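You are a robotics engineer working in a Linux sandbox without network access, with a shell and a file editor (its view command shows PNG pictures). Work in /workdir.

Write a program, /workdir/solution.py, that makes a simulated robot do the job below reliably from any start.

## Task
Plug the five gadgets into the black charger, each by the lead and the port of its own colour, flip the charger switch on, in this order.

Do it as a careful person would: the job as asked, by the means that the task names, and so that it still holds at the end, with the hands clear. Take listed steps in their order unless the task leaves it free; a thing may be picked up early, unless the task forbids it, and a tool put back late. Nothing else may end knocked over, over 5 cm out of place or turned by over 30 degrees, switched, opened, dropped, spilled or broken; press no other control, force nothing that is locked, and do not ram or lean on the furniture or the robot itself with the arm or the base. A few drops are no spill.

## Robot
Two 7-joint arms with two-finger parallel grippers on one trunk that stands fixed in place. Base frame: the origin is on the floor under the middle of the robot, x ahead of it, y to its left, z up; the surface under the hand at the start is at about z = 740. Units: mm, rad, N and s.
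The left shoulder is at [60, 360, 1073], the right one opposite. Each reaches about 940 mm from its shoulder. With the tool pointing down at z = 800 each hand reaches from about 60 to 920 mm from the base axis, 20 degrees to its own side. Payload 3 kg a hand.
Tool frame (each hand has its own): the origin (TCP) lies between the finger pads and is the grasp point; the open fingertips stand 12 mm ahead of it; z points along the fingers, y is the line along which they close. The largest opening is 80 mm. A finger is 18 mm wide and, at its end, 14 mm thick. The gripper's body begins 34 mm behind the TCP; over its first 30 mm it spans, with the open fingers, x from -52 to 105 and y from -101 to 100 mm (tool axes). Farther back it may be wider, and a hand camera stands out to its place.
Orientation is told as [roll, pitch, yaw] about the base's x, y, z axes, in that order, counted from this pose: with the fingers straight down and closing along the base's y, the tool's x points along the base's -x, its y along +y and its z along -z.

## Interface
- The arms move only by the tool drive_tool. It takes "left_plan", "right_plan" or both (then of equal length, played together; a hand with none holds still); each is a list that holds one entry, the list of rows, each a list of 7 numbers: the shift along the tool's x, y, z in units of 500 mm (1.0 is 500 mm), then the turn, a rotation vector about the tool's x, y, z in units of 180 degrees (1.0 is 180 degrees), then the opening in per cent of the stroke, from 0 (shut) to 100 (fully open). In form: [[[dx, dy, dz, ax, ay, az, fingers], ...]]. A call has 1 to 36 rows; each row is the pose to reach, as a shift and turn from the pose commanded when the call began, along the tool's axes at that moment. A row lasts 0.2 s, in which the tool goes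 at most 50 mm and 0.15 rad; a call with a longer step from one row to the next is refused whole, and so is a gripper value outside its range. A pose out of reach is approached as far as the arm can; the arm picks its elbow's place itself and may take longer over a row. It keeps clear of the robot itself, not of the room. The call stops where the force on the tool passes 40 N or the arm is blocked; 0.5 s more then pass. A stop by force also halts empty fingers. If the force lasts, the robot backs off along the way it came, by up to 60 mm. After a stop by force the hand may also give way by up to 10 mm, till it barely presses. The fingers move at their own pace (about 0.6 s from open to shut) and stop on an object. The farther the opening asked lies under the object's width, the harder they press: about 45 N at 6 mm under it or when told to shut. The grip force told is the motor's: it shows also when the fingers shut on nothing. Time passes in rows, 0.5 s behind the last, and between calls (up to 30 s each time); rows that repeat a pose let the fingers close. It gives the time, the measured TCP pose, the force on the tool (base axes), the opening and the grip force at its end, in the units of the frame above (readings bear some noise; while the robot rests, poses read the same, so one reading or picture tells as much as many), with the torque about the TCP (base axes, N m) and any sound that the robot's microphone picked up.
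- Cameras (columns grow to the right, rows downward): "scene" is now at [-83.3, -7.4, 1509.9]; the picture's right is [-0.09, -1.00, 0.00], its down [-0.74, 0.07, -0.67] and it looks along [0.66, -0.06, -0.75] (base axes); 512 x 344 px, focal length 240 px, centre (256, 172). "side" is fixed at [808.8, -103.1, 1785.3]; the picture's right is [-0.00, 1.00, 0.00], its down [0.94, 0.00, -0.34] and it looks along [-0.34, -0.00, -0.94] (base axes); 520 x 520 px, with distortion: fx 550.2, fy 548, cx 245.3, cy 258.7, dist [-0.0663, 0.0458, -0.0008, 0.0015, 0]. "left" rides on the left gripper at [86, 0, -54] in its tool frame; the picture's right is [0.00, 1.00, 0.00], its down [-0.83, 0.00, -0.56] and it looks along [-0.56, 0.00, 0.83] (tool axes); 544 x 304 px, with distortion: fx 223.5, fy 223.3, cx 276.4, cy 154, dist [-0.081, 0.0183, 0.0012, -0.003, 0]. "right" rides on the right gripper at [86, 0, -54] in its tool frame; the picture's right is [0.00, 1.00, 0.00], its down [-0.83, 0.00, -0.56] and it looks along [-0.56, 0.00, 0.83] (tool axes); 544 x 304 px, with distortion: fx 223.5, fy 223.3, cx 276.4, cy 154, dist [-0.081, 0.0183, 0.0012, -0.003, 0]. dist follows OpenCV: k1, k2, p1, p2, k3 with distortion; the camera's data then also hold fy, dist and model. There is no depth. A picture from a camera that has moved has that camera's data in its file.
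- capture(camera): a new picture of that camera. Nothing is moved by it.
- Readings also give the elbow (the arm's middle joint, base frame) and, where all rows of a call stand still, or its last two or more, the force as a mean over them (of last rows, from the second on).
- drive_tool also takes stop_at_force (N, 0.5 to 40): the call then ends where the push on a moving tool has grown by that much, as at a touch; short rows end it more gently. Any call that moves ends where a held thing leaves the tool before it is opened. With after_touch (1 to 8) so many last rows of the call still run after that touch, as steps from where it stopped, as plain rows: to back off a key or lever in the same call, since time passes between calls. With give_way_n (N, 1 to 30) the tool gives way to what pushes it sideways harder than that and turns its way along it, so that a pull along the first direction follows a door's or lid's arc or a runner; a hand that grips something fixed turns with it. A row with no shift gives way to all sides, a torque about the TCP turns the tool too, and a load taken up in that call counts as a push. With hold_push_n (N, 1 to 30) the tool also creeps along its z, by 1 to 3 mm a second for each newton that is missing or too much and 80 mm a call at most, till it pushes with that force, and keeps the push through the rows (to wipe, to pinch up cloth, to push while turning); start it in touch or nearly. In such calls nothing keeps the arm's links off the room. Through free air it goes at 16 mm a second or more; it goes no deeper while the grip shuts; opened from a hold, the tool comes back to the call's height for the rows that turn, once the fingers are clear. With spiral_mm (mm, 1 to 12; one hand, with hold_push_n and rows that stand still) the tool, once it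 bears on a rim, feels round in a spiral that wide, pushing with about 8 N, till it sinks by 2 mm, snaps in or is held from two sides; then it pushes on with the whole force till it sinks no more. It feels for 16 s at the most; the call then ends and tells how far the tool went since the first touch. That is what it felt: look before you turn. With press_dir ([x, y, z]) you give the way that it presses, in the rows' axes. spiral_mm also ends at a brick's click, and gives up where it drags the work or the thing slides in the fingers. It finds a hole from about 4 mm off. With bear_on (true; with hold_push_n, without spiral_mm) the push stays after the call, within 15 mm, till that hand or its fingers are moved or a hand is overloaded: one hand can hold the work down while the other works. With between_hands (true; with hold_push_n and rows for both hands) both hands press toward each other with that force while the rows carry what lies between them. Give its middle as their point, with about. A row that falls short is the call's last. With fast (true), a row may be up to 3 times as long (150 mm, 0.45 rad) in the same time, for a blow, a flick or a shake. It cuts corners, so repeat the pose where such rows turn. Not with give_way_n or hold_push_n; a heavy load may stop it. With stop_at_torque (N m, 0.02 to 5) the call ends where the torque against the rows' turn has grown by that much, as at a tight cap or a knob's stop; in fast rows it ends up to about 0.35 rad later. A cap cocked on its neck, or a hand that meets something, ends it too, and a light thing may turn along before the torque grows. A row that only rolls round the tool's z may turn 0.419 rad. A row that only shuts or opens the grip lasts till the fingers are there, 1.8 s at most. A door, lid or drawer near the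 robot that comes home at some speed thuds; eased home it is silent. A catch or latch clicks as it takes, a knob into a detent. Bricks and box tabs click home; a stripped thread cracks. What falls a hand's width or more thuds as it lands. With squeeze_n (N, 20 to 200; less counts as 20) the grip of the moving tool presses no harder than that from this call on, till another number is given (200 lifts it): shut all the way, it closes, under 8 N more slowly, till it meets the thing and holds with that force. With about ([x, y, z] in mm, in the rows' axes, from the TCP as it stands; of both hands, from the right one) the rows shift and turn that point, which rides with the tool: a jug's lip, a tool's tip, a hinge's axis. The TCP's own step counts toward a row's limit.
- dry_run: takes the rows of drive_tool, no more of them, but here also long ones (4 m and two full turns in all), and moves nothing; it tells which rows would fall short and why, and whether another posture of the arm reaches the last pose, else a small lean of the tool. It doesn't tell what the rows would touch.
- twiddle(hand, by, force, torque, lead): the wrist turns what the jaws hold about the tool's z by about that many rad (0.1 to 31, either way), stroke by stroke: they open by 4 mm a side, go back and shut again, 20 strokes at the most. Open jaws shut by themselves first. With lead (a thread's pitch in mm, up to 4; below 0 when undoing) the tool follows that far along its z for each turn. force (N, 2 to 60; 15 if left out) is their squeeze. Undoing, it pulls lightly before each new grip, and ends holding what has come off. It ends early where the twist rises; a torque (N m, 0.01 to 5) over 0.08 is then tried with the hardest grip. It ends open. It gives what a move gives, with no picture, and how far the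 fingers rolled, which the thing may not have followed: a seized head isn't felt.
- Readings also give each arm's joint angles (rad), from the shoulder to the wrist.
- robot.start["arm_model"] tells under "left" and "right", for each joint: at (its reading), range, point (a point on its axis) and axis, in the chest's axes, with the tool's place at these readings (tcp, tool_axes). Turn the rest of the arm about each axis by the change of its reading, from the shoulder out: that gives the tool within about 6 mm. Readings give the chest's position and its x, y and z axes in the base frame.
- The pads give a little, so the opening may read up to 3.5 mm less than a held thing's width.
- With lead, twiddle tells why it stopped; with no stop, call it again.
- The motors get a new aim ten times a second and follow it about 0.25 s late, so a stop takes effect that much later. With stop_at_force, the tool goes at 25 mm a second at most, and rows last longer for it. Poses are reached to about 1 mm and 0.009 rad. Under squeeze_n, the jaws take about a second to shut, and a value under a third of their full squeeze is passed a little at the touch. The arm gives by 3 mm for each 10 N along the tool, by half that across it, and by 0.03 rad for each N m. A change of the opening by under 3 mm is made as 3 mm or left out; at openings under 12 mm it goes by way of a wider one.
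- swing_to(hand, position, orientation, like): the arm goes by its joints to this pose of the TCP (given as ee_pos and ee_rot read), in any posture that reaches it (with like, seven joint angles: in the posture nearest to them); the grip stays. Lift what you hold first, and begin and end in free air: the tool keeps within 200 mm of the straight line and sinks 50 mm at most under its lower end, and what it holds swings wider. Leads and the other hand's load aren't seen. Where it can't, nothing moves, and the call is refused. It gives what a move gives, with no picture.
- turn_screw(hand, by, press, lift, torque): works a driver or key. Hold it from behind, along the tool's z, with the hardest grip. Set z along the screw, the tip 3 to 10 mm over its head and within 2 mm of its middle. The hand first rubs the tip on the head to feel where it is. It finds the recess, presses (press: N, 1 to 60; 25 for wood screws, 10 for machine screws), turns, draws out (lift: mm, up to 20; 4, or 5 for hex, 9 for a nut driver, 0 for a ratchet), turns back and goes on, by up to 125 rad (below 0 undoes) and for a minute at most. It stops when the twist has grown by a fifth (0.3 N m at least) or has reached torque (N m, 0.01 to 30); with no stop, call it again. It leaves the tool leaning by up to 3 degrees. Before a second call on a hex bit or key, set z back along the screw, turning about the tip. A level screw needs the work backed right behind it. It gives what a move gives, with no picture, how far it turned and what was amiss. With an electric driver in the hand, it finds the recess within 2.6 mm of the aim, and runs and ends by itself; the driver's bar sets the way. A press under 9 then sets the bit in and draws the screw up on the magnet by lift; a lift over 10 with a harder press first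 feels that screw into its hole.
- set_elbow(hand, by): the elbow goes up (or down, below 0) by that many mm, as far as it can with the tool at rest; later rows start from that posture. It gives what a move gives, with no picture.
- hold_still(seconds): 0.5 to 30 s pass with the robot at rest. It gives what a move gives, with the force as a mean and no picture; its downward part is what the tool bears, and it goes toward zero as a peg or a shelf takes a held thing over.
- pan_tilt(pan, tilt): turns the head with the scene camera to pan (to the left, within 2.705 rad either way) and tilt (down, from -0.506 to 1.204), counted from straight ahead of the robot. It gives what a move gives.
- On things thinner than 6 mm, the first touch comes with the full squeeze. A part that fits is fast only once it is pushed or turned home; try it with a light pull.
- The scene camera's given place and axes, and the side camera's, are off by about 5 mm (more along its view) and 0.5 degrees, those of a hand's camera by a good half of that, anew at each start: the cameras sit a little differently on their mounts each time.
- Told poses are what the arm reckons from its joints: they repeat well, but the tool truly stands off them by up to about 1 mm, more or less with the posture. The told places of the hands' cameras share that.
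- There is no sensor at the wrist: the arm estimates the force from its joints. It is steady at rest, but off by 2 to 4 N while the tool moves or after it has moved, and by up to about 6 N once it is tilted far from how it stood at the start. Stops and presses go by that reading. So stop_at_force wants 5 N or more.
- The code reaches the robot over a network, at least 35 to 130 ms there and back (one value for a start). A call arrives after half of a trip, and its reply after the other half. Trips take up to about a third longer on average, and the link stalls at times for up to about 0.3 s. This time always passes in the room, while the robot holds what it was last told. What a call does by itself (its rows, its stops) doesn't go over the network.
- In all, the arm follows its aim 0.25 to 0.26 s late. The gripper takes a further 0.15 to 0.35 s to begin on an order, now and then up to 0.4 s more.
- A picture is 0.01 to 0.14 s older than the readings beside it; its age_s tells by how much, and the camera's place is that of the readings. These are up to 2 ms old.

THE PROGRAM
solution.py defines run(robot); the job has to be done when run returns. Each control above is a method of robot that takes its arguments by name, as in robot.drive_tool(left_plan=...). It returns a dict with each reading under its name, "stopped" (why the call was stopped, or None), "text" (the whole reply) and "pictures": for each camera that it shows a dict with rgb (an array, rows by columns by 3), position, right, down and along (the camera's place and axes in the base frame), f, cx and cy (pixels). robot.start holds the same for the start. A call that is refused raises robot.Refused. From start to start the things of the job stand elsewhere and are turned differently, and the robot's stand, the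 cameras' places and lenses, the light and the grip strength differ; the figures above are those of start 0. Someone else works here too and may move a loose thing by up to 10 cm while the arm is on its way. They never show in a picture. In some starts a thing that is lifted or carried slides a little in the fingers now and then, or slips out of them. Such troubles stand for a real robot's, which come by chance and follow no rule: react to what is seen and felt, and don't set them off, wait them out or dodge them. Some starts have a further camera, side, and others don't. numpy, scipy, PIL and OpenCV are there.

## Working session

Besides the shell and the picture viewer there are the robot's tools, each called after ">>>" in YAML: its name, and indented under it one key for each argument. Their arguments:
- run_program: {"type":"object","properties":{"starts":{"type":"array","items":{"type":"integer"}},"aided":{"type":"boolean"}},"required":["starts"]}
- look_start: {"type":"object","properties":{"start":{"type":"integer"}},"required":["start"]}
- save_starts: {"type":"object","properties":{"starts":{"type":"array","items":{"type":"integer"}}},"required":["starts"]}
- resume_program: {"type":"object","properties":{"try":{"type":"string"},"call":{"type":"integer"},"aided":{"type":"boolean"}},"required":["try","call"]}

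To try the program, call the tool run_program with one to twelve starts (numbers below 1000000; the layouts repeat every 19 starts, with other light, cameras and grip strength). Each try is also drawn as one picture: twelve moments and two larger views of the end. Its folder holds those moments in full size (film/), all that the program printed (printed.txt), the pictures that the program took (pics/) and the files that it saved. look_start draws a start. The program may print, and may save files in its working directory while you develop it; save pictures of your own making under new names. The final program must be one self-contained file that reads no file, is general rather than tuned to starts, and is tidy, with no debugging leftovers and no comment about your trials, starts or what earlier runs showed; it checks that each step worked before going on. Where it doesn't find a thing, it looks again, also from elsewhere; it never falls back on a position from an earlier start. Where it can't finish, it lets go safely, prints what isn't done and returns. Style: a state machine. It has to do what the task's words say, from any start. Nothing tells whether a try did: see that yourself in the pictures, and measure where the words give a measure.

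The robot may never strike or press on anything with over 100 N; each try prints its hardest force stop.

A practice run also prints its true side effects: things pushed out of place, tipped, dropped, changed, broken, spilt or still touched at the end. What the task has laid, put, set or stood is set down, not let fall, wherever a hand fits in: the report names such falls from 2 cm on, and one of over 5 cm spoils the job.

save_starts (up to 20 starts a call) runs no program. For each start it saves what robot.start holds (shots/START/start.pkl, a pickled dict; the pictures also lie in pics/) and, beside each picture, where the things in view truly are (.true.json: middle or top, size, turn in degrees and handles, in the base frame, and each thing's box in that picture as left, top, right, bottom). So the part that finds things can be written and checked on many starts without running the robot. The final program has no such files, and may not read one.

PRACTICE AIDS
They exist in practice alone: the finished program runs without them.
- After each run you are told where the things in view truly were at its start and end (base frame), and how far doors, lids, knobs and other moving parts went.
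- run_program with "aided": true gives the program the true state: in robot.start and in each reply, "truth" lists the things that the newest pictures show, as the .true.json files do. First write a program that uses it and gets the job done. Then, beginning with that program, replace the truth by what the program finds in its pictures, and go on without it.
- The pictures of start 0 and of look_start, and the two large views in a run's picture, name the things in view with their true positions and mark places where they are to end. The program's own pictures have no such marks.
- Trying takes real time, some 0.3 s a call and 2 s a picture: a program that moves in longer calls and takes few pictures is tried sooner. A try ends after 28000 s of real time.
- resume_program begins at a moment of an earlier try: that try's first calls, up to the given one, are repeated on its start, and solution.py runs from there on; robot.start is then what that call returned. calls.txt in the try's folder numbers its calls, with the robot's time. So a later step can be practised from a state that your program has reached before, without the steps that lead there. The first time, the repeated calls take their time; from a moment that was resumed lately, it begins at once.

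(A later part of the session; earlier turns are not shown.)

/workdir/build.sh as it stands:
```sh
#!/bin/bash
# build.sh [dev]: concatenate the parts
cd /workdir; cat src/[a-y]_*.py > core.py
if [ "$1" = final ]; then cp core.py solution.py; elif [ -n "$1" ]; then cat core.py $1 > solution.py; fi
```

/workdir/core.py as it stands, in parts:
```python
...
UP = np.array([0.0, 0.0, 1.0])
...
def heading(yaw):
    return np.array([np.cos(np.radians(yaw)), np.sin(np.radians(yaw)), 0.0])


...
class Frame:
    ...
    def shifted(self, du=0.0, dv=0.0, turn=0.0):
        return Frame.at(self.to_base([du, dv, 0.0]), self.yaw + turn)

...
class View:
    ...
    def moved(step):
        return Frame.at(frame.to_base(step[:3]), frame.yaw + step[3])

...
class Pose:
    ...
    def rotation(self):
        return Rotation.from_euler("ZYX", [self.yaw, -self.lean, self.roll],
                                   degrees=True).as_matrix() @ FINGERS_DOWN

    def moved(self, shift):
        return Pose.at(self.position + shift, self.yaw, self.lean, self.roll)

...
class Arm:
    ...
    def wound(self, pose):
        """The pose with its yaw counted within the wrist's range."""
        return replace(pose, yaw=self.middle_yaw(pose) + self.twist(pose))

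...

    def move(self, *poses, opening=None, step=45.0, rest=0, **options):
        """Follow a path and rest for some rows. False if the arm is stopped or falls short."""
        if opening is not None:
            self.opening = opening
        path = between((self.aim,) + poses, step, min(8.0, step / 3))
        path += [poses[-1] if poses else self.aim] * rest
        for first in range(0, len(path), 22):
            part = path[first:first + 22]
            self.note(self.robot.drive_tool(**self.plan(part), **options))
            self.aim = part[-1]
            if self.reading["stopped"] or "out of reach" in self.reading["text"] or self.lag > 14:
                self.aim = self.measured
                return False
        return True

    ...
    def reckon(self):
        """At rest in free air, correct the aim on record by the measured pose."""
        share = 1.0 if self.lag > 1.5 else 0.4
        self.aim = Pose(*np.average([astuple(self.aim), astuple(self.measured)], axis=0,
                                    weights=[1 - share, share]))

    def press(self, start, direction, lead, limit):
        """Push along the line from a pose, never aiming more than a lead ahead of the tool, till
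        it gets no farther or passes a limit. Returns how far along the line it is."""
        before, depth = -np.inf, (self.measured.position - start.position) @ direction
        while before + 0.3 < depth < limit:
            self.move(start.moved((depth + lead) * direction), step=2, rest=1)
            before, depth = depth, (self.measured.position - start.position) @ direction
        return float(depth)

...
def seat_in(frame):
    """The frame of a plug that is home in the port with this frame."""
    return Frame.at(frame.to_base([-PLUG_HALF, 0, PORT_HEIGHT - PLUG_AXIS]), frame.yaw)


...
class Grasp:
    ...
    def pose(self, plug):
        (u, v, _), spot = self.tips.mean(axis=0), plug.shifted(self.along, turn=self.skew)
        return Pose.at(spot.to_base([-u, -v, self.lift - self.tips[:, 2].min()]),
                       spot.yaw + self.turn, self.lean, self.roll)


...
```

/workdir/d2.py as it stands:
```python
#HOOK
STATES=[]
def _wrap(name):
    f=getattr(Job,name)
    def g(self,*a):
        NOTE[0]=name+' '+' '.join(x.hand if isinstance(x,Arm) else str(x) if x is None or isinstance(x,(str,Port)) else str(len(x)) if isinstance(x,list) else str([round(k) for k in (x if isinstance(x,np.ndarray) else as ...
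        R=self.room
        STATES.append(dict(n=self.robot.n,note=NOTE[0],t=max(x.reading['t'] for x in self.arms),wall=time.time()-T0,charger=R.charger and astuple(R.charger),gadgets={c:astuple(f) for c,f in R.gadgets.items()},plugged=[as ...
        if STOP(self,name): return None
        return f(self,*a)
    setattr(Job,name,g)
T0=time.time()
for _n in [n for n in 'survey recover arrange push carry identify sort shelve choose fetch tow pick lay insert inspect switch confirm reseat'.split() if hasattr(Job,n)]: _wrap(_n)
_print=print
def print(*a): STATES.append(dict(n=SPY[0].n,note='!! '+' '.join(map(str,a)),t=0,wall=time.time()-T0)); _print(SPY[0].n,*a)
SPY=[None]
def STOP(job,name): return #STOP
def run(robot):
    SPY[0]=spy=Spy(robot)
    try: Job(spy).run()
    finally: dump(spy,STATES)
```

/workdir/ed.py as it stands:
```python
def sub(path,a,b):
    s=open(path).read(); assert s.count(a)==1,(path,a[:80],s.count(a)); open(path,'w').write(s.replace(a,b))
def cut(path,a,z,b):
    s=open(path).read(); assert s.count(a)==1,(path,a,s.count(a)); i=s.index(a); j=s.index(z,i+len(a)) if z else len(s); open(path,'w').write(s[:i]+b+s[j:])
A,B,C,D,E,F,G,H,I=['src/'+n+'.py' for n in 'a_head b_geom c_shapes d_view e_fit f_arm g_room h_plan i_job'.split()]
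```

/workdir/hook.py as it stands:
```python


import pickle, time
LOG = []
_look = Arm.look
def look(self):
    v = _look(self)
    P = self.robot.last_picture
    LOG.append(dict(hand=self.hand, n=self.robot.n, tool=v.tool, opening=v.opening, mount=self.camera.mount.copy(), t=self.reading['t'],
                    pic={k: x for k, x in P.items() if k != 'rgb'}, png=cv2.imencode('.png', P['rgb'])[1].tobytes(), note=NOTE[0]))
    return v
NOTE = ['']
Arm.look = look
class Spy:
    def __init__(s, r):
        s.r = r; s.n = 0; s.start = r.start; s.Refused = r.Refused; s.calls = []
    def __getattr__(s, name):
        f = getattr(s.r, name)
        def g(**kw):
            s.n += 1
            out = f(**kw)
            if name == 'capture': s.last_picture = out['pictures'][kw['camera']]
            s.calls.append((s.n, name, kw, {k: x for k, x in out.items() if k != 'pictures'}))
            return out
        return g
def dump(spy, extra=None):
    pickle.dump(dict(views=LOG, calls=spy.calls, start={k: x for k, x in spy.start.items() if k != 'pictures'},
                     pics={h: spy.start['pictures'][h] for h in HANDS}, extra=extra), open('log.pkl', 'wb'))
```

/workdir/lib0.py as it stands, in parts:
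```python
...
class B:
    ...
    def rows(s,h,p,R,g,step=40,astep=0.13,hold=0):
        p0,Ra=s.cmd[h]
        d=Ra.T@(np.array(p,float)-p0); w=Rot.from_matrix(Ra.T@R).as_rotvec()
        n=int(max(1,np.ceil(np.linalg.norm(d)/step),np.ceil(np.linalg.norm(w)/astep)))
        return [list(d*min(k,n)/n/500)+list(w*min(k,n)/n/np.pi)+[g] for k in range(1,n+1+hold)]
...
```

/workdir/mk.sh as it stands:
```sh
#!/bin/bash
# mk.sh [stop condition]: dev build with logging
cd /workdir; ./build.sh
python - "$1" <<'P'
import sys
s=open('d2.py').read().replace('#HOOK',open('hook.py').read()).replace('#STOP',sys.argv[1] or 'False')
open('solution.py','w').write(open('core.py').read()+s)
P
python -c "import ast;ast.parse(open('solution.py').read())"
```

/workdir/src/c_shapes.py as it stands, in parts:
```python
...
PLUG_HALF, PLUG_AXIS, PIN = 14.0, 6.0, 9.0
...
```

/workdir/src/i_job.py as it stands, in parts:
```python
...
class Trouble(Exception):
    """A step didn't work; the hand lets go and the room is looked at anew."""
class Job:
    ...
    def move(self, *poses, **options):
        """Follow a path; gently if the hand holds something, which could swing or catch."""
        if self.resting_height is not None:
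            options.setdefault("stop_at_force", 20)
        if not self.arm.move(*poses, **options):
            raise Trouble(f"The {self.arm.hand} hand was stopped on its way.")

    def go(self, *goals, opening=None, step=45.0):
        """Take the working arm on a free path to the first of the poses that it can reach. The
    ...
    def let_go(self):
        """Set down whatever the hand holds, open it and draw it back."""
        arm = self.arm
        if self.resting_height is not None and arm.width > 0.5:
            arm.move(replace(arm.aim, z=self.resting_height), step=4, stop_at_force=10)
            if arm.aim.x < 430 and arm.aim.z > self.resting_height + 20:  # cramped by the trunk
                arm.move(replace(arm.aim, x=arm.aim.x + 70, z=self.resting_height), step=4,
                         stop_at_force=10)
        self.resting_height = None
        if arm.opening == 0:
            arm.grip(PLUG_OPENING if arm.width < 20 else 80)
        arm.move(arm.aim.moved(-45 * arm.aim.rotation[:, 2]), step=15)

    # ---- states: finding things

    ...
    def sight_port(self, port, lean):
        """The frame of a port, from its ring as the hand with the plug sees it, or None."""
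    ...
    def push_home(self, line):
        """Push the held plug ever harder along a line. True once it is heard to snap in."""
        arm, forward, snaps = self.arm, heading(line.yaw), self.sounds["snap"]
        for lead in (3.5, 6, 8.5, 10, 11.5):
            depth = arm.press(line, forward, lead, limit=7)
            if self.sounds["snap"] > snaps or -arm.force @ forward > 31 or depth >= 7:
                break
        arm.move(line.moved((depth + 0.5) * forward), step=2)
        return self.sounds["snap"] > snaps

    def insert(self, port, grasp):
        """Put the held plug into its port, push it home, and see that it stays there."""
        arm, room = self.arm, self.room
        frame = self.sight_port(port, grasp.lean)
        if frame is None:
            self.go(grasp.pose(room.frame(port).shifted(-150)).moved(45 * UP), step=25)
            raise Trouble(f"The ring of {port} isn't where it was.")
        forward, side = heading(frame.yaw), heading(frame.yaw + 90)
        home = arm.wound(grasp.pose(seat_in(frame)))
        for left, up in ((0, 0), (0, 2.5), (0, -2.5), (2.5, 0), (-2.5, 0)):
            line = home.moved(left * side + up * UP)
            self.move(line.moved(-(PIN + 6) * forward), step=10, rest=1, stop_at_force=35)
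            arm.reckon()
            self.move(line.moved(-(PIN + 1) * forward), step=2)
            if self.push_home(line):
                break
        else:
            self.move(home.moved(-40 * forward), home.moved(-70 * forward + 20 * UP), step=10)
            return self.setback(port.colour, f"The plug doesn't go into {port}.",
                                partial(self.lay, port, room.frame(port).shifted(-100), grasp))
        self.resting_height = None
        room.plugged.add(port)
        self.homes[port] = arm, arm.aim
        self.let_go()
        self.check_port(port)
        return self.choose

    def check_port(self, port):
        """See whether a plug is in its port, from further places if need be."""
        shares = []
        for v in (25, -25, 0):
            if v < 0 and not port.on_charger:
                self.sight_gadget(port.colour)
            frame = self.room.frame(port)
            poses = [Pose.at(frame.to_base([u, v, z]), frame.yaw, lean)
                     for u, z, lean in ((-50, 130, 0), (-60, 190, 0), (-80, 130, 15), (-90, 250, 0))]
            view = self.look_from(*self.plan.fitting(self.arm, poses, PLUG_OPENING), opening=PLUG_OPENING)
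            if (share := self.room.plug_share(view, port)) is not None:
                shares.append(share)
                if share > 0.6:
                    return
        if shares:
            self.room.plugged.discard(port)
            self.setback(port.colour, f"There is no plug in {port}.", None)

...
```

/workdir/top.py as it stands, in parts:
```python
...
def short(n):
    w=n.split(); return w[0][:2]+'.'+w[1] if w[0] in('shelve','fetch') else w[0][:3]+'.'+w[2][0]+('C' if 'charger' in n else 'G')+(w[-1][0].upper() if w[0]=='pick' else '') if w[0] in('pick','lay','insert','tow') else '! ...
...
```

```bash
cd /workdir && python - <<'E'
from ed import *
sub(I,'''        """Set down whatever the hand holds, open it and draw it back."""
''','''        """Set down whatever the hand holds, open it and draw it back; farther out if the trunk
        cramps the arm."""
''')
sub(I,"self.resting_height + 20:  # cramped by the trunk\n","self.resting_height + 20:\n")
sub(I,'''        arm.move(arm.aim.moved(-45 * arm.aim.rotation[:, 2]), step=15)

    # ---- states: finding''','''        if not arm.move(arm.aim.moved(-45 * arm.aim.rotation[:, 2]), step=15) and arm.aim.x < 380:
            arm.move(arm.aim.moved([70, 0, 30]), step=15)

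    # ---- states: finding''')
sub(F,'''    def move(self, *poses, opening=None, step=45.0, rest=0, **options):
        """Follow a path and rest for some rows. False if the arm is stopped or falls short."""
''','''    def move(self, *poses, opening=None, step=45.0, rest=0, lag=14, **options):
        """Follow a path and rest for some rows. False if the arm is stopped or lags too far."""
''')
sub(F,"or self.lag > 14:","or self.lag > lag:")
sub(F,"step=2, rest=1)\n            before, depth","step=2, rest=1, lag=lead + 8)\n            before, depth")
sub(I,'''        for lead in (3.5, 6, 8.5, 10, 11.5):
            depth = arm.press(line, forward, lead, limit=7)
            if self.sounds["snap"] > snaps or -arm.force @ forward > 31 or depth >= 7:
''','''        for lead in (3.5, 6, 8.5, 10, 11.5, 13, 14.5, 16, 18):
            depth = arm.press(line, forward, lead, limit=7)
            if self.sounds["snap"] > snaps or np.linalg.norm(arm.force) > 34 or depth >= 7:
''')
cut(I,'''    def insert(self, port, grasp):''','''    def check_port(self, port):''','''    def feed(self, home):
        """Push the held plug home; if it meets the port's rim, then a little to each side in turn.
        If it doesn't snap in, draw it back and return False."""
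        forward, side = heading(home.yaw), heading(home.yaw + 90)
        for left, up in ((0, 0), (0, 2.5), (0, -2.5), (2.5, 0), (-2.5, 0)):
            line = home.moved(left * side + up * UP)
            self.move(line.moved(-(PIN + 6) * forward), step=10, rest=1, stop_at_force=35)
            self.arm.reckon()
            self.move(line.moved(-(PIN + 1) * forward), step=2)
            if self.push_home(line):
                return True
        self.move(home.moved(-25 * forward), home.moved(-70 * forward + 20 * UP), step=10)
        return False

    def insert(self, port, grasp):
        """Put the held plug into its port, and see that it stays there."""
        arm, room = self.arm, self.room
        frame = self.sight_port(port, grasp.lean)
        if frame is None or not self.feed(arm.wound(grasp.pose(seat_in(frame)))):
            self.go(grasp.pose(room.frame(port).shifted(-150)).moved(45 * UP), step=25)
            raise Trouble(f"The plug doesn't go into {port}." if frame else
                          f"The ring of {port} isn't where it was.")
        self.resting_height = None
        room.plugged.add(port)
        self.homes[port] = arm, arm.aim
        self.let_go()
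        self.check_port(port)
        return self.choose

''')
E
./build.sh; grep -n "def check_port" -B3 -A2 src/i_job.py; sed -n 1,30p t81.py; timeout 500 python t81.py 029
```

```text
546-        self.check_port(port)
547-        return self.choose
548-
549:    def check_port(self, port):
550-        """See whether a plug is in its port, from further places if need be."""
551-        shares = []
# the lead as it lies after each hoist, sorted by how far off the bend it was pinched
from top import *
out=[]
for d in sorted(sum([glob.glob(f'runs/{r}_*') for r in sys.argv[1:]],[])):
    try: L=pickle.load(open(d+'/log.pkl','rb'))
    except Exception: continue
    S=[s for s in L['extra'] if not s['note'].startswith('!!')]; H=[]
    for a,b in zip(S,S[1:]):
        if a['note'].startswith(('shelve','fetch')) and b['note'].startswith(('sort','choose')):
            C=[(o[h+'_ee_pos'],o[h+'_ee_rot'],o[h+'_grip_width']) for n,name,kw,o in L['calls'] if a['n']<n<=b['n'] and name=='drive_tool' for h in ['left' if 'left_plan' in kw else 'right']]
            C=[c for c in C if 0.5<c[2]<6]
            if len(C)>3:
                c=a['note'].split()[1]; top=max(C,key=lambda x:x[0][2]+0.01*C.index(x)); tops=[x for x in C if x[0][2]>top[0][2]-8]
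                ns=[v['n'] for v in L['views'] if v['n']>b['n']][:2]
                H.append((top[0][2]-752-50-HALF_LEAD[c]-13,c,ns,C[-1][0],np.subtract(tops[-1][0],C[-1][0]),a['n']))
    del L
    L=loadlog(d,only=lambda i,x:any(x['n'] in h[2] for h in H))
    for off,c,ns,end,way,n in H:
        F=Frame(end[0],end[1],740,np.degrees(np.arctan2(way[1],way[0])))
        im=ortho([v for v in L['V'] if v.n in ns],F,s=3,u=(-110,330),v=(-130,130)); cv2.circle(im,(43,110),2,(0,0,0),-1)
        cv2.putText(im,f"{off:.0f} {c[0]}{d[-2:]}:{n}",(1,142),0,0.33,(0,0,0),1); out.append((off,im))
out.sort(key=lambda o:o[0]); print(len(out)); mont([o[1] for o in out],'v/a.png',22,1.0)
91/workdir/top.py:7: RuntimeWarning: divide by zero encountered in divide
  im=im*170/np.median(im)
/workdir/top.py:7: RuntimeWarning: invalid value encountered in divide
  im=im*170/np.median(im)
/workdir/top.py:8: RuntimeWarning: invalid value encountered in cast
  return im.clip(0,255).astype(np.uint8)[...,::-1].copy()
```

View /workdir/v/a.png

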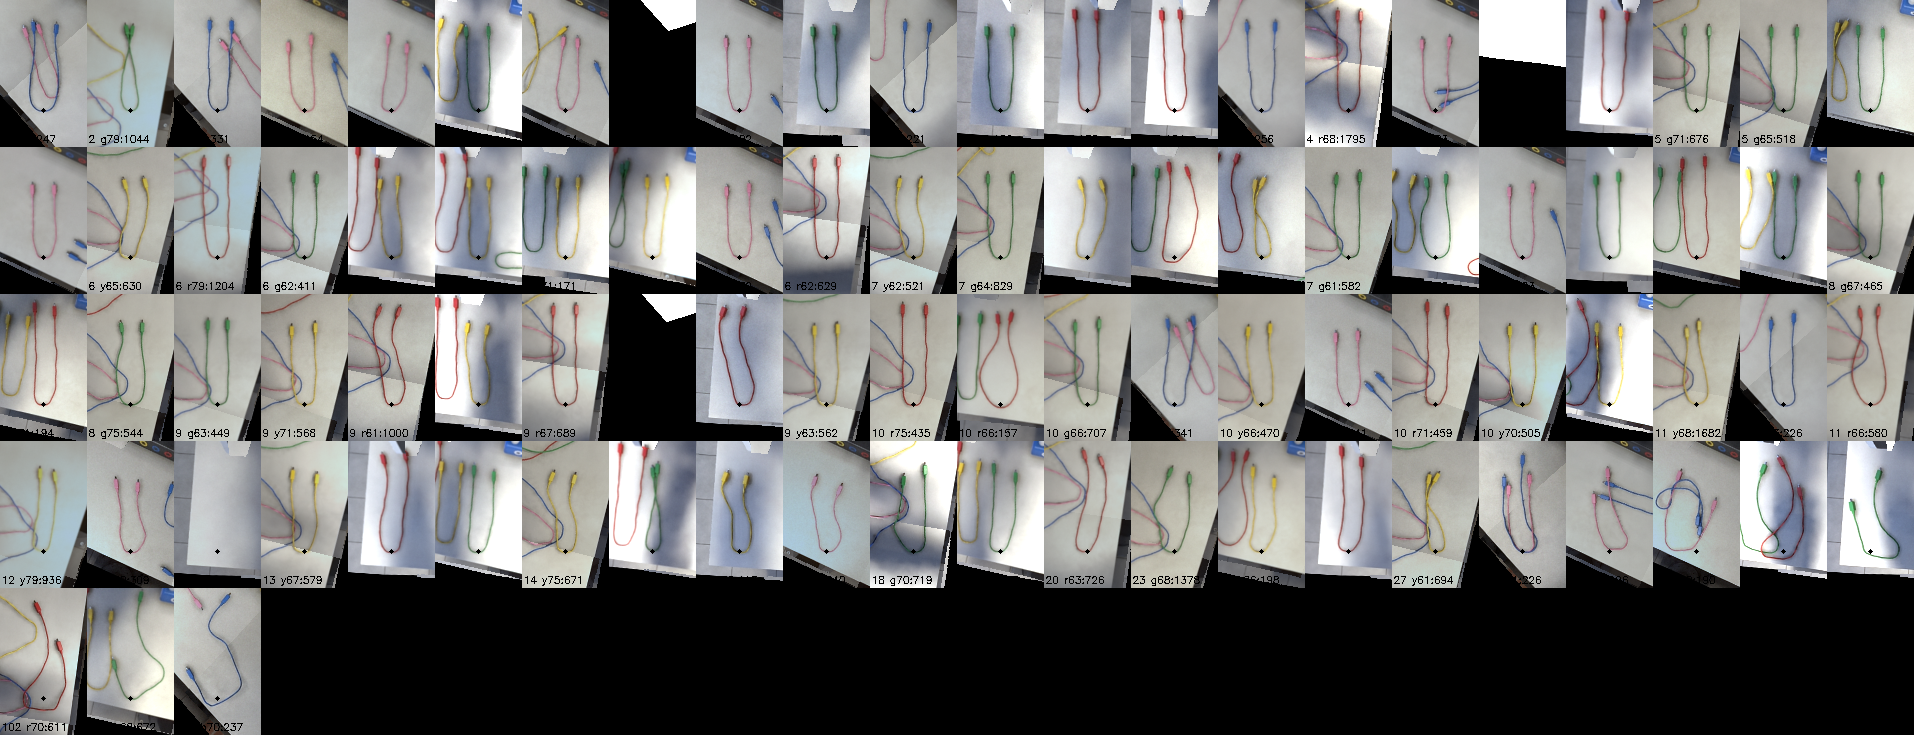

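```bash
cd /workdir && rm -rf src_v26; cp -r src src_v26; ./mk.sh ""; python -c "
import core; print('ok')"
```

```text
ok
```

>>> run_program:
  starts: [1080,1082,1083,1084,1087,1088,1089,1091,1092,1093,1095,1098]

```text
start 1080: the program ran to its end; ended at 1817 s after 947 calls; force stops 0; side effects: none; picture: runs/033_start1080/film.png
truly, at the start (base frame, mm): green lead middle [321.0, 261.0, 738.0]; green plug middle [365.0, 130.0, 746.0], turned -126.0 degrees; green plug middle [402.0, 149.0, 746.0], turned -162.0 degrees; red lead middle [512.0, 302.0, 742.0]; red plug middle [488.0, 161.0, 746.0], turned -97.0 degrees; red plug middle [524.0, 139.0, 746.0], turned 136.0 degrees; yellow lead middle [602.0, 179.0, 742.0]; yellow plug middle [570.0, 65.0, 746.0], turned -91.0 degrees; yellow plug middle [606.0, 44.0, 746.0], turned 115.0 degrees; blue lead middle [460.0, -118.0, 742.0]; blue plug middle [455.0, 23.0, 746.0], turned 65.0 degrees; blue plug middle [496.0, 28.0, 746.0], turned -129.0 degrees; pink lead middle [500.0, -256.0, 742.0]; pink plug middle [520.0, -135.0, 746.0], turned 45.0 degrees; pink plug middle [560.0, -148.0, 746.0], turned 39.0 degrees; charger switch middle [707.0, -70.0, 797.0], turned to -9.0 degrees (shut -9.0, open 9.0)
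truly, at the end (base frame, mm): green lead middle [529.0, -185.0, 750.0]; green plug middle [660.0, -295.0, 768.0], turned 176.0 degrees; green plug middle [650.0, -76.0, 768.0], turned -152.0 degrees; red lead middle [520.0, -223.0, 751.0]; red plug middle [656.0, -394.0, 768.0], turned -89.0 degrees; red plug middle [650.0, -38.0, 768.0], turned -123.0 degrees; yellow lead middle [539.0, -82.0, 753.0]; yellow plug middle [666.0, -172.0, 768.0], turned -146.0 degrees; yellow plug middle [650.0, 38.0, 768.0], turned -177.0 degrees; blue lead middle [524.0, 128.0, 753.0]; blue plug middle [650.0, 0.0, 768.0], turned 27.0 degrees; blue plug middle [648.0, 286.0, 768.0], turned 61.0 degrees; pink lead middle [536.0, 136.0, 751.0]; pink plug middle [660.0, 179.0, 768.0], turned -162.0 degrees; pink plug middle [650.0, 76.0, 768.0], turned -124.0 degrees; charger switch middle [707.0, -70.0, 797.0], turned to 9.0 degrees (shut -9.0, open 9.0)
truly, parts that move: charger switch turns from -9 (shut) to 9 (open) degrees: -9 at the start, -9 to 9 on the way, 9 at the end
106 The yellow gadget didn't slide.
166 The yellow gadget didn't slide.
947 All is plugged in and on.

start 1082: the program ran to its end; ended at 1730 s after 881 calls; force stops 2, the hardest at 40 N; side effects: none; picture: runs/033_start1082/film.png
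truly, at the start (base frame, mm): green lead middle [372.0, 295.0, 742.0]; green plug middle [361.0, 157.0, 746.0], turned -85.0 degrees; green plug middle [403.0, 160.0, 746.0], turned -113.0 degrees; red lead middle [458.0, 230.0, 742.0]; red plug middle [435.0, 66.0, 746.0], turned 130.0 degrees; red plug middle [474.0, 81.0, 746.0], turned -99.0 degrees; yellow lead middle [572.0, 140.0, 742.0]; yellow plug middle [545.0, 9.0, 746.0], turned -113.0 degrees; yellow plug middle [587.0, 7.0, 746.0], turned -120.0 degrees; blue lead middle [468.0, -194.0, 743.0]; blue plug middle [387.0, -72.0, 746.0], turned 20.0 degrees; blue plug middle [423.0, -51.0, 746.0], turned 19.0 degrees; pink lead middle [481.0, -251.0, 743.0]; pink plug middle [488.0, -127.0, 746.0], turned 75.0 degrees; pink plug middle [529.0, -139.0, 746.0], turned 78.0 degrees; charger switch middle [707.0, -70.0, 797.0], turned to -9.0 degrees (shut -9.0, open 9.0)
truly, at the end (base frame, mm): green lead middle [527.0, -178.0, 750.0]; green plug middle [660.0, -274.0, 768.0], turned -120.0 degrees; green plug middle [650.0, -76.0, 768.0], turned -132.0 degrees; red lead middle [531.0, -231.0, 751.0]; red plug middle [656.0, -435.0, 768.0], turned 18.0 degrees; red plug middle [650.0, -38.0, 768.0], turned -124.0 degrees; yellow lead middle [537.0, -73.0, 752.0]; yellow plug middle [666.0, -175.0, 768.0], turned 168.0 degrees; yellow plug middle [650.0, 38.0, 768.0], turned -154.0 degrees; blue lead middle [526.0, 154.0, 750.0]; blue plug middle [648.0, 300.0, 768.0], turned -111.0 degrees; blue plug middle [650.0, 0.0, 768.0], turned 114.0 degrees; pink lead middle [537.0, 144.0, 753.0]; pink plug middle [660.0, 195.0, 768.0], turned -138.0 degrees; pink plug middle [650.0, 76.0, 768.0], turned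 -154.0 degrees; charger switch middle [707.0, -70.0, 797.0], turned to 9.0 degrees (shut -9.0, open 9.0)
truly, parts that move: charger switch turns from -9 (shut) to 9 (open) degrees: -9 at the start, -9 to 9 on the way, 9 at the end
881 All is plugged in and on.

start 1083: the program ran to its end; ended at 1494 s after 780 calls; force stops 0; side effects: none; picture: runs/033_start1083/film.png
truly, at the start (base frame, mm): green lead middle [464.0, 207.0, 742.0]; green plug middle [389.0, 91.0, 746.0], turned -114.0 degrees; green plug middle [427.0, 74.0, 746.0], turned -141.0 degrees; red lead middle [559.0, 144.0, 743.0]; red plug middle [475.0, 4.0, 746.0], turned 163.0 degrees; red plug middle [510.0, -11.0, 746.0], turned -156.0 degrees; yellow lead middle [592.0, 23.0, 744.0]; yellow plug middle [591.0, -109.0, 746.0], turned -167.0 degrees; yellow plug middle [632.0, -106.0, 746.0], turned 178.0 degrees; blue lead middle [436.0, -293.0, 742.0]; blue plug middle [430.0, -145.0, 746.0], turned 44.0 degrees; blue plug middle [472.0, -150.0, 746.0], turned 70.0 degrees; pink lead middle [519.0, -335.0, 742.0]; pink plug middle [512.0, -212.0, 746.0], turned 58.0 degrees; pink plug middle [554.0, -216.0, 746.0], turned 52.0 degrees; charger switch middle [707.0, -120.0, 797.0], turned to -9.0 degrees (shut -9.0, open 9.0)
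truly, at the end (base frame, mm): green lead middle [527.0, -227.0, 753.0]; green plug middle [660.0, -327.0, 768.0], turned -46.0 degrees; green plug middle [650.0, -126.0, 768.0], turned -88.0 degrees; red lead middle [569.0, -268.0, 757.0]; red plug middle [656.0, -462.0, 768.0], turned -90.0 degrees; red plug middle [650.0, -88.0, 768.0], turned -116.0 degrees; yellow lead middle [538.0, -124.0, 754.0]; yellow plug middle [666.0, -225.0, 768.0], turned -153.0 degrees; yellow plug middle [650.0, -12.0, 768.0], turned 139.0 degrees; blue lead middle [549.0, 103.0, 754.0]; blue plug middle [647.0, 258.0, 768.0], turned -35.0 degrees; blue plug middle [650.0, -50.0, 768.0], turned 59.0 degrees; pink lead middle [537.0, 87.0, 750.0]; pink plug middle [660.0, 138.0, 768.0], turned -142.0 degrees; pink plug middle [650.0, 26.0, 768.0], turned -141.0 degrees; charger switch middle [708.0, -120.0, 797.0], turned to 9.0 degrees (shut -9.0, open 9.0)
truly, parts that move: charger switch turns from -9 (shut) to 9 (open) degrees: -9 at the start, -9 to 9 on the way, 9 at the end
780 All is plugged in and on.

start 1084: the program ran to its end; ended at 1604 s after 812 calls; force stops 1, the hardest at 40 N; side effects: none; picture: runs/033_start1084/film.png
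truly, at the start (base frame, mm): green lead middle [412.0, 244.0, 742.0]; green plug middle [353.0, 119.0, 746.0], turned -107.0 degrees; green plug middle [393.0, 107.0, 746.0], turned -134.0 degrees; red lead middle [506.0, 322.0, 742.0]; red plug middle [465.0, 177.0, 746.0], turned -112.0 degrees; red plug middle [501.0, 156.0, 746.0], turned -164.0 degrees; yellow lead middle [549.0, 181.0, 742.0]; yellow plug middle [544.0, 46.0, 746.0], turned 83.0 degrees; yellow plug middle [581.0, 64.0, 746.0], turned -100.0 degrees; blue lead middle [494.0, -105.0, 746.0]; blue plug middle [440.0, 30.0, 746.0], turned -64.0 degrees; blue plug middle [481.0, 40.0, 746.0], turned 115.0 degrees; pink lead middle [455.0, -154.0, 742.0]; pink plug middle [485.0, -34.0, 746.0], turned -100.0 degrees; pink plug middle [523.0, -51.0, 746.0], turned 159.0 degrees; charger switch middle [707.0, -20.0, 797.0], turned to -9.0 degrees (shut -9.0, open 9.0)
truly, at the end (base frame, mm): green lead middle [527.0, -122.0, 750.0]; green plug middle [660.0, -218.0, 768.0], turned -170.0 degrees; green plug middle [650.0, -26.0, 768.0], turned -175.0 degrees; red lead middle [525.0, -182.0, 751.0]; red plug middle [656.0, -366.0, 768.0], turned 104.0 degrees; red plug middle [650.0, 12.0, 768.0], turned 4.0 degrees; yellow lead middle [539.0, -12.0, 754.0]; yellow plug middle [666.0, -129.0, 768.0], turned -125.0 degrees; yellow plug middle [650.0, 88.0, 768.0], turned -168.0 degrees; blue lead middle [522.0, 196.0, 750.0]; blue plug middle [647.0, 348.0, 768.0], turned -164.0 degrees; blue plug middle [650.0, 50.0, 768.0], turned -160.0 degrees; pink lead middle [538.0, 192.0, 752.0]; pink plug middle [660.0, 229.0, 768.0], turned -147.0 degrees; pink plug middle [650.0, 126.0, 768.0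], turned 166.0 degrees; charger switch middle [707.0, -20.0, 797.0], turned to 9.0 degrees (shut -9.0, open 9.0)
truly, parts that move: charger switch turns from -9 (shut) to 9 (open) degrees: -9 at the start, -9 to 9 on the way, 9 at the end
812 All is plugged in and on.

start 1087: the program ran to its end; ended at 2107 s after 2284 calls; force stops 2, the hardest at 40 N; side effects: none; picture: runs/033_start1087/film.png
truly, at the start (base frame, mm): green lead middle [292.0, 130.0, 742.0]; green plug middle [317.0, -6.0, 746.0], turned -164.0 degrees; green plug middle [356.0, 7.0, 746.0], turned -158.0 degrees; red lead middle [486.0, 325.0, 742.0]; red plug middle [485.0, 162.0, 746.0], turned 114.0 degrees; red plug middle [527.0, 167.0, 746.0], turned -69.0 degrees; yellow lead middle [455.0, 173.0, 743.0]; yellow plug middle [483.0, 44.0, 746.0], turned -60.0 degrees; yellow plug middle [521.0, 60.0, 746.0], turned 48.0 degrees; blue lead middle [438.0, -251.0, 742.0]; blue plug middle [385.0, -112.0, 746.0], turned 63.0 degrees; blue plug middle [426.0, -103.0, 746.0], turned 89.0 degrees; pink lead middle [520.0, -165.0, 742.0]; pink plug middle [540.0, -43.0, 746.0], turned 46.0 degrees; pink plug middle [580.0, -57.0, 746.0], turned 40.0 degrees; charger switch middle [657.0, -70.0, 797.0], turned to -9.0 degrees (shut -9.0, open 9.0)
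truly, at the end (base frame, mm): green lead middle [478.0, -168.0, 749.0]; green plug middle [610.0, -273.0, 768.0], turned -176.0 degrees; green plug middle [600.0, -76.0, 768.0], turned -142.0 degrees; red lead middle [468.0, -219.0, 752.0]; red plug middle [606.0, -388.0, 768.0], turned -131.0 degrees; red plug middle [600.0, -38.0, 768.0], turned 156.0 degrees; yellow lead middle [486.0, -69.0, 752.0]; yellow plug middle [616.0, -173.0, 768.0], turned -135.0 degrees; yellow plug middle [600.0, 38.0, 768.0], turned 161.0 degrees; blue lead middle [473.0, 145.0, 749.0]; blue plug middle [598.0, 288.0, 768.0], turned -117.0 degrees; blue plug middle [600.0, 0.0, 768.0], turned 155.0 degrees; pink lead middle [486.0, 135.0, 752.0]; pink plug middle [610.0, 183.0, 768.0], turned -155.0 degrees; pink plug middle [600.0, 76.0, 768.0], turned -135.0 degrees; charger switch middle [657.0, -70.0, 797.0], turned to 9.0 degrees (shut -9.0, open 9.0)
truly, parts that move: charger switch turns from -9 (shut) to 9 (open) degrees: -9 at the start, -9 to 9 on the way, 9 at the end
30 Gadgets not found: pink.
58 Gadgets not found: pink.
86 Gadgets not found: pink.
114 Gadgets not found: pink.
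142 Gadgets not found: pink.
277 The pink gadget isn't where it was.
509 The left hand has no free path.
768 it found no way there; nothing moved
1062 The pink gadget isn't where it was.
1364 The right hand has no free path.
1797 The pink gadget isn't where it was.
2234 it found no way there; nothing moved
2284 All is plugged in and on.

start 1088: the program ran to its end; ended at 1627 s after 833 calls; force stops 0; side effects: none; picture: runs/033_start1088/film.png
truly, at the start (base frame, mm): green lead middle [409.0, 245.0, 742.0]; green plug middle [359.0, 116.0, 746.0], turned 80.0 degrees; green plug middle [400.0, 107.0, 746.0], turned -128.0 degrees; red lead middle [414.0, 160.0, 744.0]; red plug middle [430.0, 1.0, 746.0], turned -159.0 degrees; red plug middle [470.0, 11.0, 746.0], turned -99.0 degrees; yellow lead middle [517.0, 142.0, 742.0]; yellow plug middle [519.0, 9.0, 746.0], turned -100.0 degrees; yellow plug middle [561.0, 16.0, 746.0], turned -107.0 degrees; blue lead middle [384.0, -229.0, 742.0]; blue plug middle [422.0, -86.0, 746.0], turned 27.0 degrees; blue plug middle [461.0, -102.0, 746.0], turned 54.0 degrees; pink lead middle [584.0, -221.0, 742.0]; pink plug middle [508.0, -123.0, 746.0], turned 93.0 degrees; pink plug middle [545.0, -104.0, 746.0], turned 87.0 degrees; charger switch middle [707.0, -70.0, 797.0], turned to -9.0 degrees (shut -9.0, open 9.0)
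truly, at the end (base frame, mm): green lead middle [528.0, -182.0, 750.0]; green plug middle [660.0, -283.0, 768.0], turned -130.0 degrees; green plug middle [650.0, -76.0, 768.0], turned -123.0 degrees; red lead middle [520.0, -224.0, 751.0]; red plug middle [656.0, -404.0, 768.0], turned 143.0 degrees; red plug middle [650.0, -38.0, 768.0], turned 140.0 degrees; yellow lead middle [539.0, -79.0, 752.0]; yellow plug middle [666.0, -189.0, 768.0], turned 146.0 degrees; yellow plug middle [650.0, 38.0, 768.0], turned -176.0 degrees; blue lead middle [527.0, 155.0, 749.0]; blue plug middle [648.0, 310.0, 768.0], turned 168.0 degrees; blue plug middle [650.0, 0.0, 768.0], turned 109.0 degrees; pink lead middle [537.0, 143.0, 752.0]; pink plug middle [660.0, 201.0, 768.0], turned -154.0 degrees; pink plug middle [650.0, 76.0, 768.0], turned -176.0 degrees; charger switch middle [707.0, -70.0, 797.0], turned to 9.0 degrees (shut -9.0, open 9.0)
truly, parts that move: charger switch turns from -9 (shut) to 9 (open) degrees: -9 at the start, -9 to 9 on the way, 9 at the end
88 The yellow gadget met something on its way.
833 All is plugged in and on.

start 1089: the program ran to its end; ended at 1535 s after 802 calls; force stops 1, the hardest at 40 N; side effects: none; picture: runs/033_start1089/film.png
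truly, at the start (base frame, mm): green lead middle [429.0, 340.0, 740.0]; green plug middle [472.0, 209.0, 746.0], turned -133.0 degrees; green plug middle [509.0, 228.0, 746.0], turned -153.0 degrees; red lead middle [614.0, 235.0, 743.0]; red plug middle [522.0, 99.0, 746.0], turned 142.0 degrees; red plug middle [560.0, 82.0, 746.0], turned -176.0 degrees; yellow lead middle [671.0, 230.0, 743.0]; yellow plug middle [637.0, 102.0, 746.0], turned -27.0 degrees; yellow plug middle [677.0, 96.0, 746.0], turned 33.0 degrees; blue lead middle [573.0, -141.0, 743.0]; blue plug middle [517.0, -3.0, 746.0], turned -163.0 degrees; blue plug middle [558.0, 7.0, 746.0], turned -168.0 degrees; pink lead middle [634.0, -149.0, 743.0]; pink plug middle [633.0, -28.0, 746.0], turned 14.0 degrees; pink plug middle [674.0, -31.0, 746.0], turned -28.0 degrees; charger switch middle [807.0, -20.0, 797.0], turned to -9.0 degrees (shut -9.0, open 9.0)
truly, at the end (base frame, mm): green lead middle [631.0, -129.0, 753.0]; green plug middle [760.0, -255.0, 768.0], turned -100.0 degrees; green plug middle [750.0, -26.0, 768.0], turned 36.0 degrees; red lead middle [672.0, -183.0, 758.0]; red plug middle [756.0, -355.0, 768.0], turned 66.0 degrees; red plug middle [750.0, 12.0, 768.0], turned 78.0 degrees; yellow lead middle [637.0, -24.0, 750.0]; yellow plug middle [765.0, -125.0, 768.0], turned -146.0 degrees; yellow plug middle [750.0, 88.0, 768.0], turned 118.0 degrees; blue lead middle [672.0, 164.0, 757.0]; blue plug middle [750.0, 50.0, 768.0], turned -114.0 degrees; blue plug middle [748.0, 340.0, 768.0], turned -90.0 degrees; pink lead middle [638.0, 164.0, 751.0]; pink plug middle [760.0, 230.0, 768.0], turned -157.0 degrees; pink plug middle [750.0, 126.0, 768.0], turned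 -145.0 degrees; charger switch middle [807.0, -20.0, 797.0], turned to 9.0 degrees (shut -9.0, open 9.0)
truly, parts that move: charger switch turns from -9 (shut) to 9 (open) degrees: -9 at the start, -9 to 9 on the way, 9 at the end
802 All is plugged in and on.

start 1091: the program ran to its end; ended at 1640 s after 855 calls; force stops 0; side effects: none; picture: runs/033_start1091/film.png
truly, at the start (base frame, mm): green lead middle [458.0, 305.0, 742.0]; green plug middle [445.0, 168.0, 746.0], turned -86.0 degrees; green plug middle [487.0, 170.0, 746.0], turned -113.0 degrees; red lead middle [585.0, 352.0, 742.0]; red plug middle [569.0, 190.0, 746.0], turned -134.0 degrees; red plug middle [611.0, 191.0, 746.0], turned -74.0 degrees; yellow lead middle [695.0, 201.0, 742.0]; yellow plug middle [645.0, 85.0, 746.0], turned -116.0 degrees; yellow plug middle [682.0, 65.0, 746.0], turned 111.0 degrees; blue lead middle [494.0, -87.0, 742.0]; blue plug middle [529.0, 57.0, 746.0], turned 28.0 degrees; blue plug middle [568.0, 41.0, 746.0], turned 55.0 degrees; pink lead middle [689.0, -236.0, 742.0]; pink plug middle [617.0, -141.0, 746.0], turned 111.0 degrees; pink plug middle [651.0, -116.0, 746.0], turned -108.0 degrees; charger switch middle [807.0, -20.0, 797.0], turned to -9.0 degrees (shut -9.0, open 9.0)
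truly, at the end (base frame, mm): green lead middle [627.0, -128.0, 750.0]; green plug middle [760.0, -228.0, 768.0], turned 167.0 degrees; green plug middle [750.0, -26.0, 768.0], turned -150.0 degrees; red lead middle [661.0, -177.0, 760.0]; red plug middle [756.0, -370.0, 768.0], turned -90.0 degrees; red plug middle [750.0, 12.0, 768.0], turned -106.0 degrees; yellow lead middle [639.0, -31.0, 752.0]; yellow plug middle [766.0, -125.0, 768.0], turned -160.0 degrees; yellow plug middle [750.0, 88.0, 768.0], turned -124.0 degrees; blue lead middle [629.0, 207.0, 749.0]; blue plug middle [747.0, 369.0, 768.0], turned -166.0 degrees; blue plug middle [750.0, 50.0, 768.0], turned -134.0 degrees; pink lead middle [653.0, 169.0, 760.0]; pink plug middle [750.0, 126.0, 768.0], turned -144.0 degrees; pink plug middle [760.0, 237.0, 768.0], turned -58.0 degrees; charger switch middle [807.0, -20.0, 797.0], turned to 9.0 degrees (shut -9.0, open 9.0)
truly, parts that move: charger switch turns from -9 (shut) to 9 (open) degrees: -9 at the start, -9 to 9 on the way, 9 at the end
271 The fingers didn't get the pink plug alone.
290 The fingers didn't get the pink plug alone.
855 All is plugged in and on.

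start 1092: the program ran to its end; ended at 1737 s after 918 calls; force stops 7, the hardest at 44 N; side effects: none; picture: runs/033_start1092/film.png
truly, at the start (base frame, mm): green lead middle [531.0, 206.0, 742.0]; green plug middle [449.0, 94.0, 746.0], turned -122.0 degrees; green plug middle [486.0, 75.0, 746.0], turned -118.0 degrees; red lead middle [588.0, 99.0, 743.0]; red plug middle [492.0, -34.0, 746.0], turned 101.0 degrees; red plug middle [531.0, -53.0, 746.0], turned 60.0 degrees; yellow lead middle [546.0, 83.0, 744.0]; yellow plug middle [576.0, -47.0, 747.0], turned -67.0 degrees; yellow plug middle [615.0, -31.0, 746.0], turned 161.0 degrees; blue lead middle [477.0, -426.0, 742.0]; blue plug middle [494.0, -279.0, 746.0], turned 35.0 degrees; blue plug middle [535.0, -290.0, 746.0], turned 62.0 degrees; pink lead middle [660.0, -279.0, 742.0]; pink plug middle [643.0, -160.0, 746.0], turned 81.0 degrees; pink plug middle [685.0, -156.0, 746.0], turned -134.0 degrees; charger switch middle [757.0, -170.0, 797.0], turned to -9.0 degrees (shut -9.0, open 9.0)
truly, at the end (base frame, mm): green lead middle [578.0, -281.0, 755.0]; green plug middle [710.0, -384.0, 768.0], turned 139.0 degrees; green plug middle [700.0, -176.0, 768.0], turned -124.0 degrees; red lead middle [587.0, -319.0, 751.0]; red plug middle [700.0, -138.0, 768.0], turned 91.0 degrees; red plug middle [704.0, -504.0, 768.0], turned -56.0 degrees; yellow lead middle [588.0, -170.0, 753.0]; yellow plug middle [716.0, -272.0, 768.0], turned 81.0 degrees; yellow plug middle [700.0, -62.0, 768.0], turned -175.0 degrees; blue lead middle [571.0, 38.0, 750.0]; blue plug middle [698.0, 178.0, 768.0], turned -151.0 degrees; blue plug middle [700.0, -100.0, 768.0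], turned -162.0 degrees; pink lead middle [586.0, 35.0, 753.0]; pink plug middle [710.0, 66.0, 768.0], turned -117.0 degrees; pink plug middle [700.0, -24.0, 768.0], turned 150.0 degrees; charger switch middle [758.0, -170.0, 797.0], turned to 9.0 degrees (shut -9.0, open 9.0)
truly, parts that move: charger switch turns from -9 (shut) to 9 (open) degrees: -9 at the start, -9 to 9 on the way, 9 at the end
113 The pink gadget met something on its way.
130 The pink gadget didn't slide.
141 The pink gadget didn't slide.
918 All is plugged in and on.

start 1093: the program ran to its end; ended at 1501 s after 781 calls; force stops 0; side effects: none; picture: runs/033_start1093/film.png
truly, at the start (base frame, mm): green lead middle [452.0, 301.0, 742.0]; green plug middle [477.0, 165.0, 746.0], turned -145.0 degrees; green plug middle [517.0, 178.0, 746.0], turned -135.0 degrees; red lead middle [672.0, 433.0, 743.0]; red plug middle [635.0, 276.0, 746.0], turned -146.0 degrees; red plug middle [675.0, 270.0, 746.0], turned -49.0 degrees; yellow lead middle [662.0, 335.0, 743.0]; yellow plug middle [656.0, 201.0, 746.0], turned -173.0 degrees; yellow plug middle [698.0, 207.0, 746.0], turned 166.0 degrees; blue lead middle [472.0, -96.0, 742.0]; blue plug middle [536.0, 37.0, 746.0], turned 32.0 degrees; blue plug middle [571.0, 14.0, 746.0], turned 81.0 degrees; pink lead middle [583.0, -58.0, 742.0]; pink plug middle [624.0, 58.0, 746.0], turned 35.0 degrees; pink plug middle [661.0, 38.0, 746.0], turned 27.0 degrees; charger switch middle [807.0, 30.0, 797.0], turned to -9.0 degrees (shut -9.0, open 9.0)
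truly, at the end (base frame, mm): green lead middle [628.0, -76.0, 752.0]; green plug middle [760.0, -188.0, 768.0], turned 142.0 degrees; green plug middle [750.0, 24.0, 768.0], turned -131.0 degrees; red lead middle [624.0, -124.0, 750.0]; red plug middle [756.0, -307.0, 768.0], turned 172.0 degrees; red plug middle [750.0, 62.0, 768.0], turned -138.0 degrees; yellow lead middle [639.0, 23.0, 750.0]; yellow plug middle [766.0, -84.0, 768.0], turned -158.0 degrees; yellow plug middle [750.0, 138.0, 768.0], turned 174.0 degrees; blue lead middle [630.0, 248.0, 750.0]; blue plug middle [748.0, 411.0, 768.0], turned -109.0 degrees; blue plug middle [750.0, 100.0, 768.0], turned 163.0 degrees; pink lead middle [637.0, 235.0, 751.0]; pink plug middle [760.0, 293.0, 768.0], turned -165.0 degrees; pink plug middle [750.0, 176.0, 768.0], turned -169.0 degrees; charger switch middle [807.0, 30.0, 797.0], turned to 9.0 degrees (shut -9.0, open 9.0)
truly, parts that move: charger switch turns from -9 (shut) to 9 (open) degrees: -9 at the start, -9 to 9 on the way, 9 at the end
781 All is plugged in and on.

start 1095: the program ran to its end; ended at 1517 s after 789 calls; force stops 2, the hardest at 40 N; side effects: none; picture: runs/033_start1095/film.png
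truly, at the start (base frame, mm): green lead middle [432.0, 402.0, 742.0]; green plug middle [391.0, 269.0, 746.0], turned -98.0 degrees; green plug middle [433.0, 263.0, 746.0], turned -125.0 degrees; red lead middle [475.0, 299.0, 742.0]; red plug middle [439.0, 137.0, 746.0], turned 178.0 degrees; red plug middle [480.0, 141.0, 746.0], turned -100.0 degrees; yellow lead middle [617.0, 317.0, 742.0]; yellow plug middle [572.0, 207.0, 746.0], turned -104.0 degrees; yellow plug middle [606.0, 182.0, 746.0], turned 129.0 degrees; blue lead middle [363.0, -137.0, 742.0]; blue plug middle [369.0, 11.0, 746.0], turned 39.0 degrees; blue plug middle [411.0, 3.0, 746.0], turned 66.0 degrees; pink lead middle [586.0, -175.0, 742.0]; pink plug middle [586.0, -52.0, 746.0], turned 55.0 degrees; pink plug middle [627.0, -59.0, 746.0], turned 49.0 degrees; charger switch middle [707.0, 30.0, 797.0], turned to -9.0 degrees (shut -9.0, open 9.0)
truly, at the end (base frame, mm): green lead middle [527.0, -73.0, 750.0]; green plug middle [660.0, -177.0, 768.0], turned -144.0 degrees; green plug middle [650.0, 24.0, 768.0], turned -162.0 degrees; red lead middle [523.0, -97.0, 750.0]; red plug middle [656.0, -293.0, 768.0], turned -20.0 degrees; red plug middle [650.0, 62.0, 768.0], turned -173.0 degrees; yellow lead middle [544.0, 5.0, 752.0]; yellow plug middle [666.0, -71.0, 768.0], turned -180.0 degrees; yellow plug middle [650.0, 138.0, 768.0], turned -144.0 degrees; blue lead middle [526.0, 250.0, 749.0]; blue plug middle [648.0, 406.0, 768.0], turned -116.0 degrees; blue plug middle [650.0, 100.0, 768.0], turned -175.0 degrees; pink lead middle [536.0, 229.0, 752.0]; pink plug middle [660.0, 266.0, 768.0], turned 144.0 degrees; pink plug middle [650.0, 176.0, 768.0], turned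 -154.0 degrees; charger switch middle [707.0, 30.0, 797.0], turned to 9.0 degrees (shut -9.0, open 9.0)
truly, parts that move: charger switch turns from -9 (shut) to 9 (open) degrees: -9 at the start, -9 to 9 on the way, 9 at the end
789 All is plugged in and on.

start 1098: the program ran to its end; ended at 1651 s after 849 calls; force stops 0; side effects: none; picture: runs/033_start1098/film.png
truly, at the start (base frame, mm): green lead middle [333.0, 186.0, 742.0]; green plug middle [334.0, 48.0, 746.0], turned -81.0 degrees; green plug middle [375.0, 54.0, 746.0], turned -108.0 degrees; red lead middle [424.0, 302.0, 742.0]; red plug middle [436.0, 139.0, 746.0], turned -124.0 degrees; red plug middle [477.0, 148.0, 746.0], turned -83.0 degrees; yellow lead middle [509.0, 140.0, 742.0]; yellow plug middle [445.0, 21.0, 746.0], turned -152.0 degrees; yellow plug middle [486.0, 12.0, 746.0], turned -128.0 degrees; blue lead middle [435.0, -344.0, 742.0]; blue plug middle [397.0, -201.0, 746.0], turned 57.0 degrees; blue plug middle [438.0, -196.0, 746.0], turned 83.0 degrees; pink lead middle [471.0, -234.0, 742.0]; pink plug middle [466.0, -109.0, 746.0], turned -59.0 degrees; pink plug middle [502.0, -131.0, 746.0], turned 99.0 degrees; charger switch middle [657.0, -70.0, 797.0], turned to -9.0 degrees (shut -9.0, open 9.0)
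truly, at the end (base frame, mm): green lead middle [477.0, -172.0, 750.0]; green plug middle [610.0, -269.0, 768.0], turned -138.0 degrees; green plug middle [600.0, -76.0, 768.0], turned -178.0 degrees; red lead middle [475.0, -227.0, 751.0]; red plug middle [606.0, -414.0, 768.0], turned 165.0 degrees; red plug middle [600.0, -38.0, 768.0], turned -104.0 degrees; yellow lead middle [488.0, -68.0, 752.0]; yellow plug middle [616.0, -177.0, 768.0], turned -135.0 degrees; yellow plug middle [600.0, 38.0, 768.0], turned -178.0 degrees; blue lead middle [470.0, 137.0, 750.0]; blue plug middle [598.0, 275.0, 768.0], turned -158.0 degrees; blue plug middle [600.0, 0.0, 768.0], turned 151.0 degrees; pink lead middle [491.0, 105.0, 752.0]; pink plug middle [610.0, 181.0, 768.0], turned 145.0 degrees; pink plug middle [600.0, 76.0, 768.0], turned -144.0 degrees; charger switch middle [657.0, -70.0, 797.0], turned to 9.0 degrees (shut -9.0, open 9.0)
truly, parts that move: charger switch turns from -9 (shut) to 9 (open) degrees: -9 at the start, -9 to 9 on the way, 9 at the end
849 All is plugged in and on.
```

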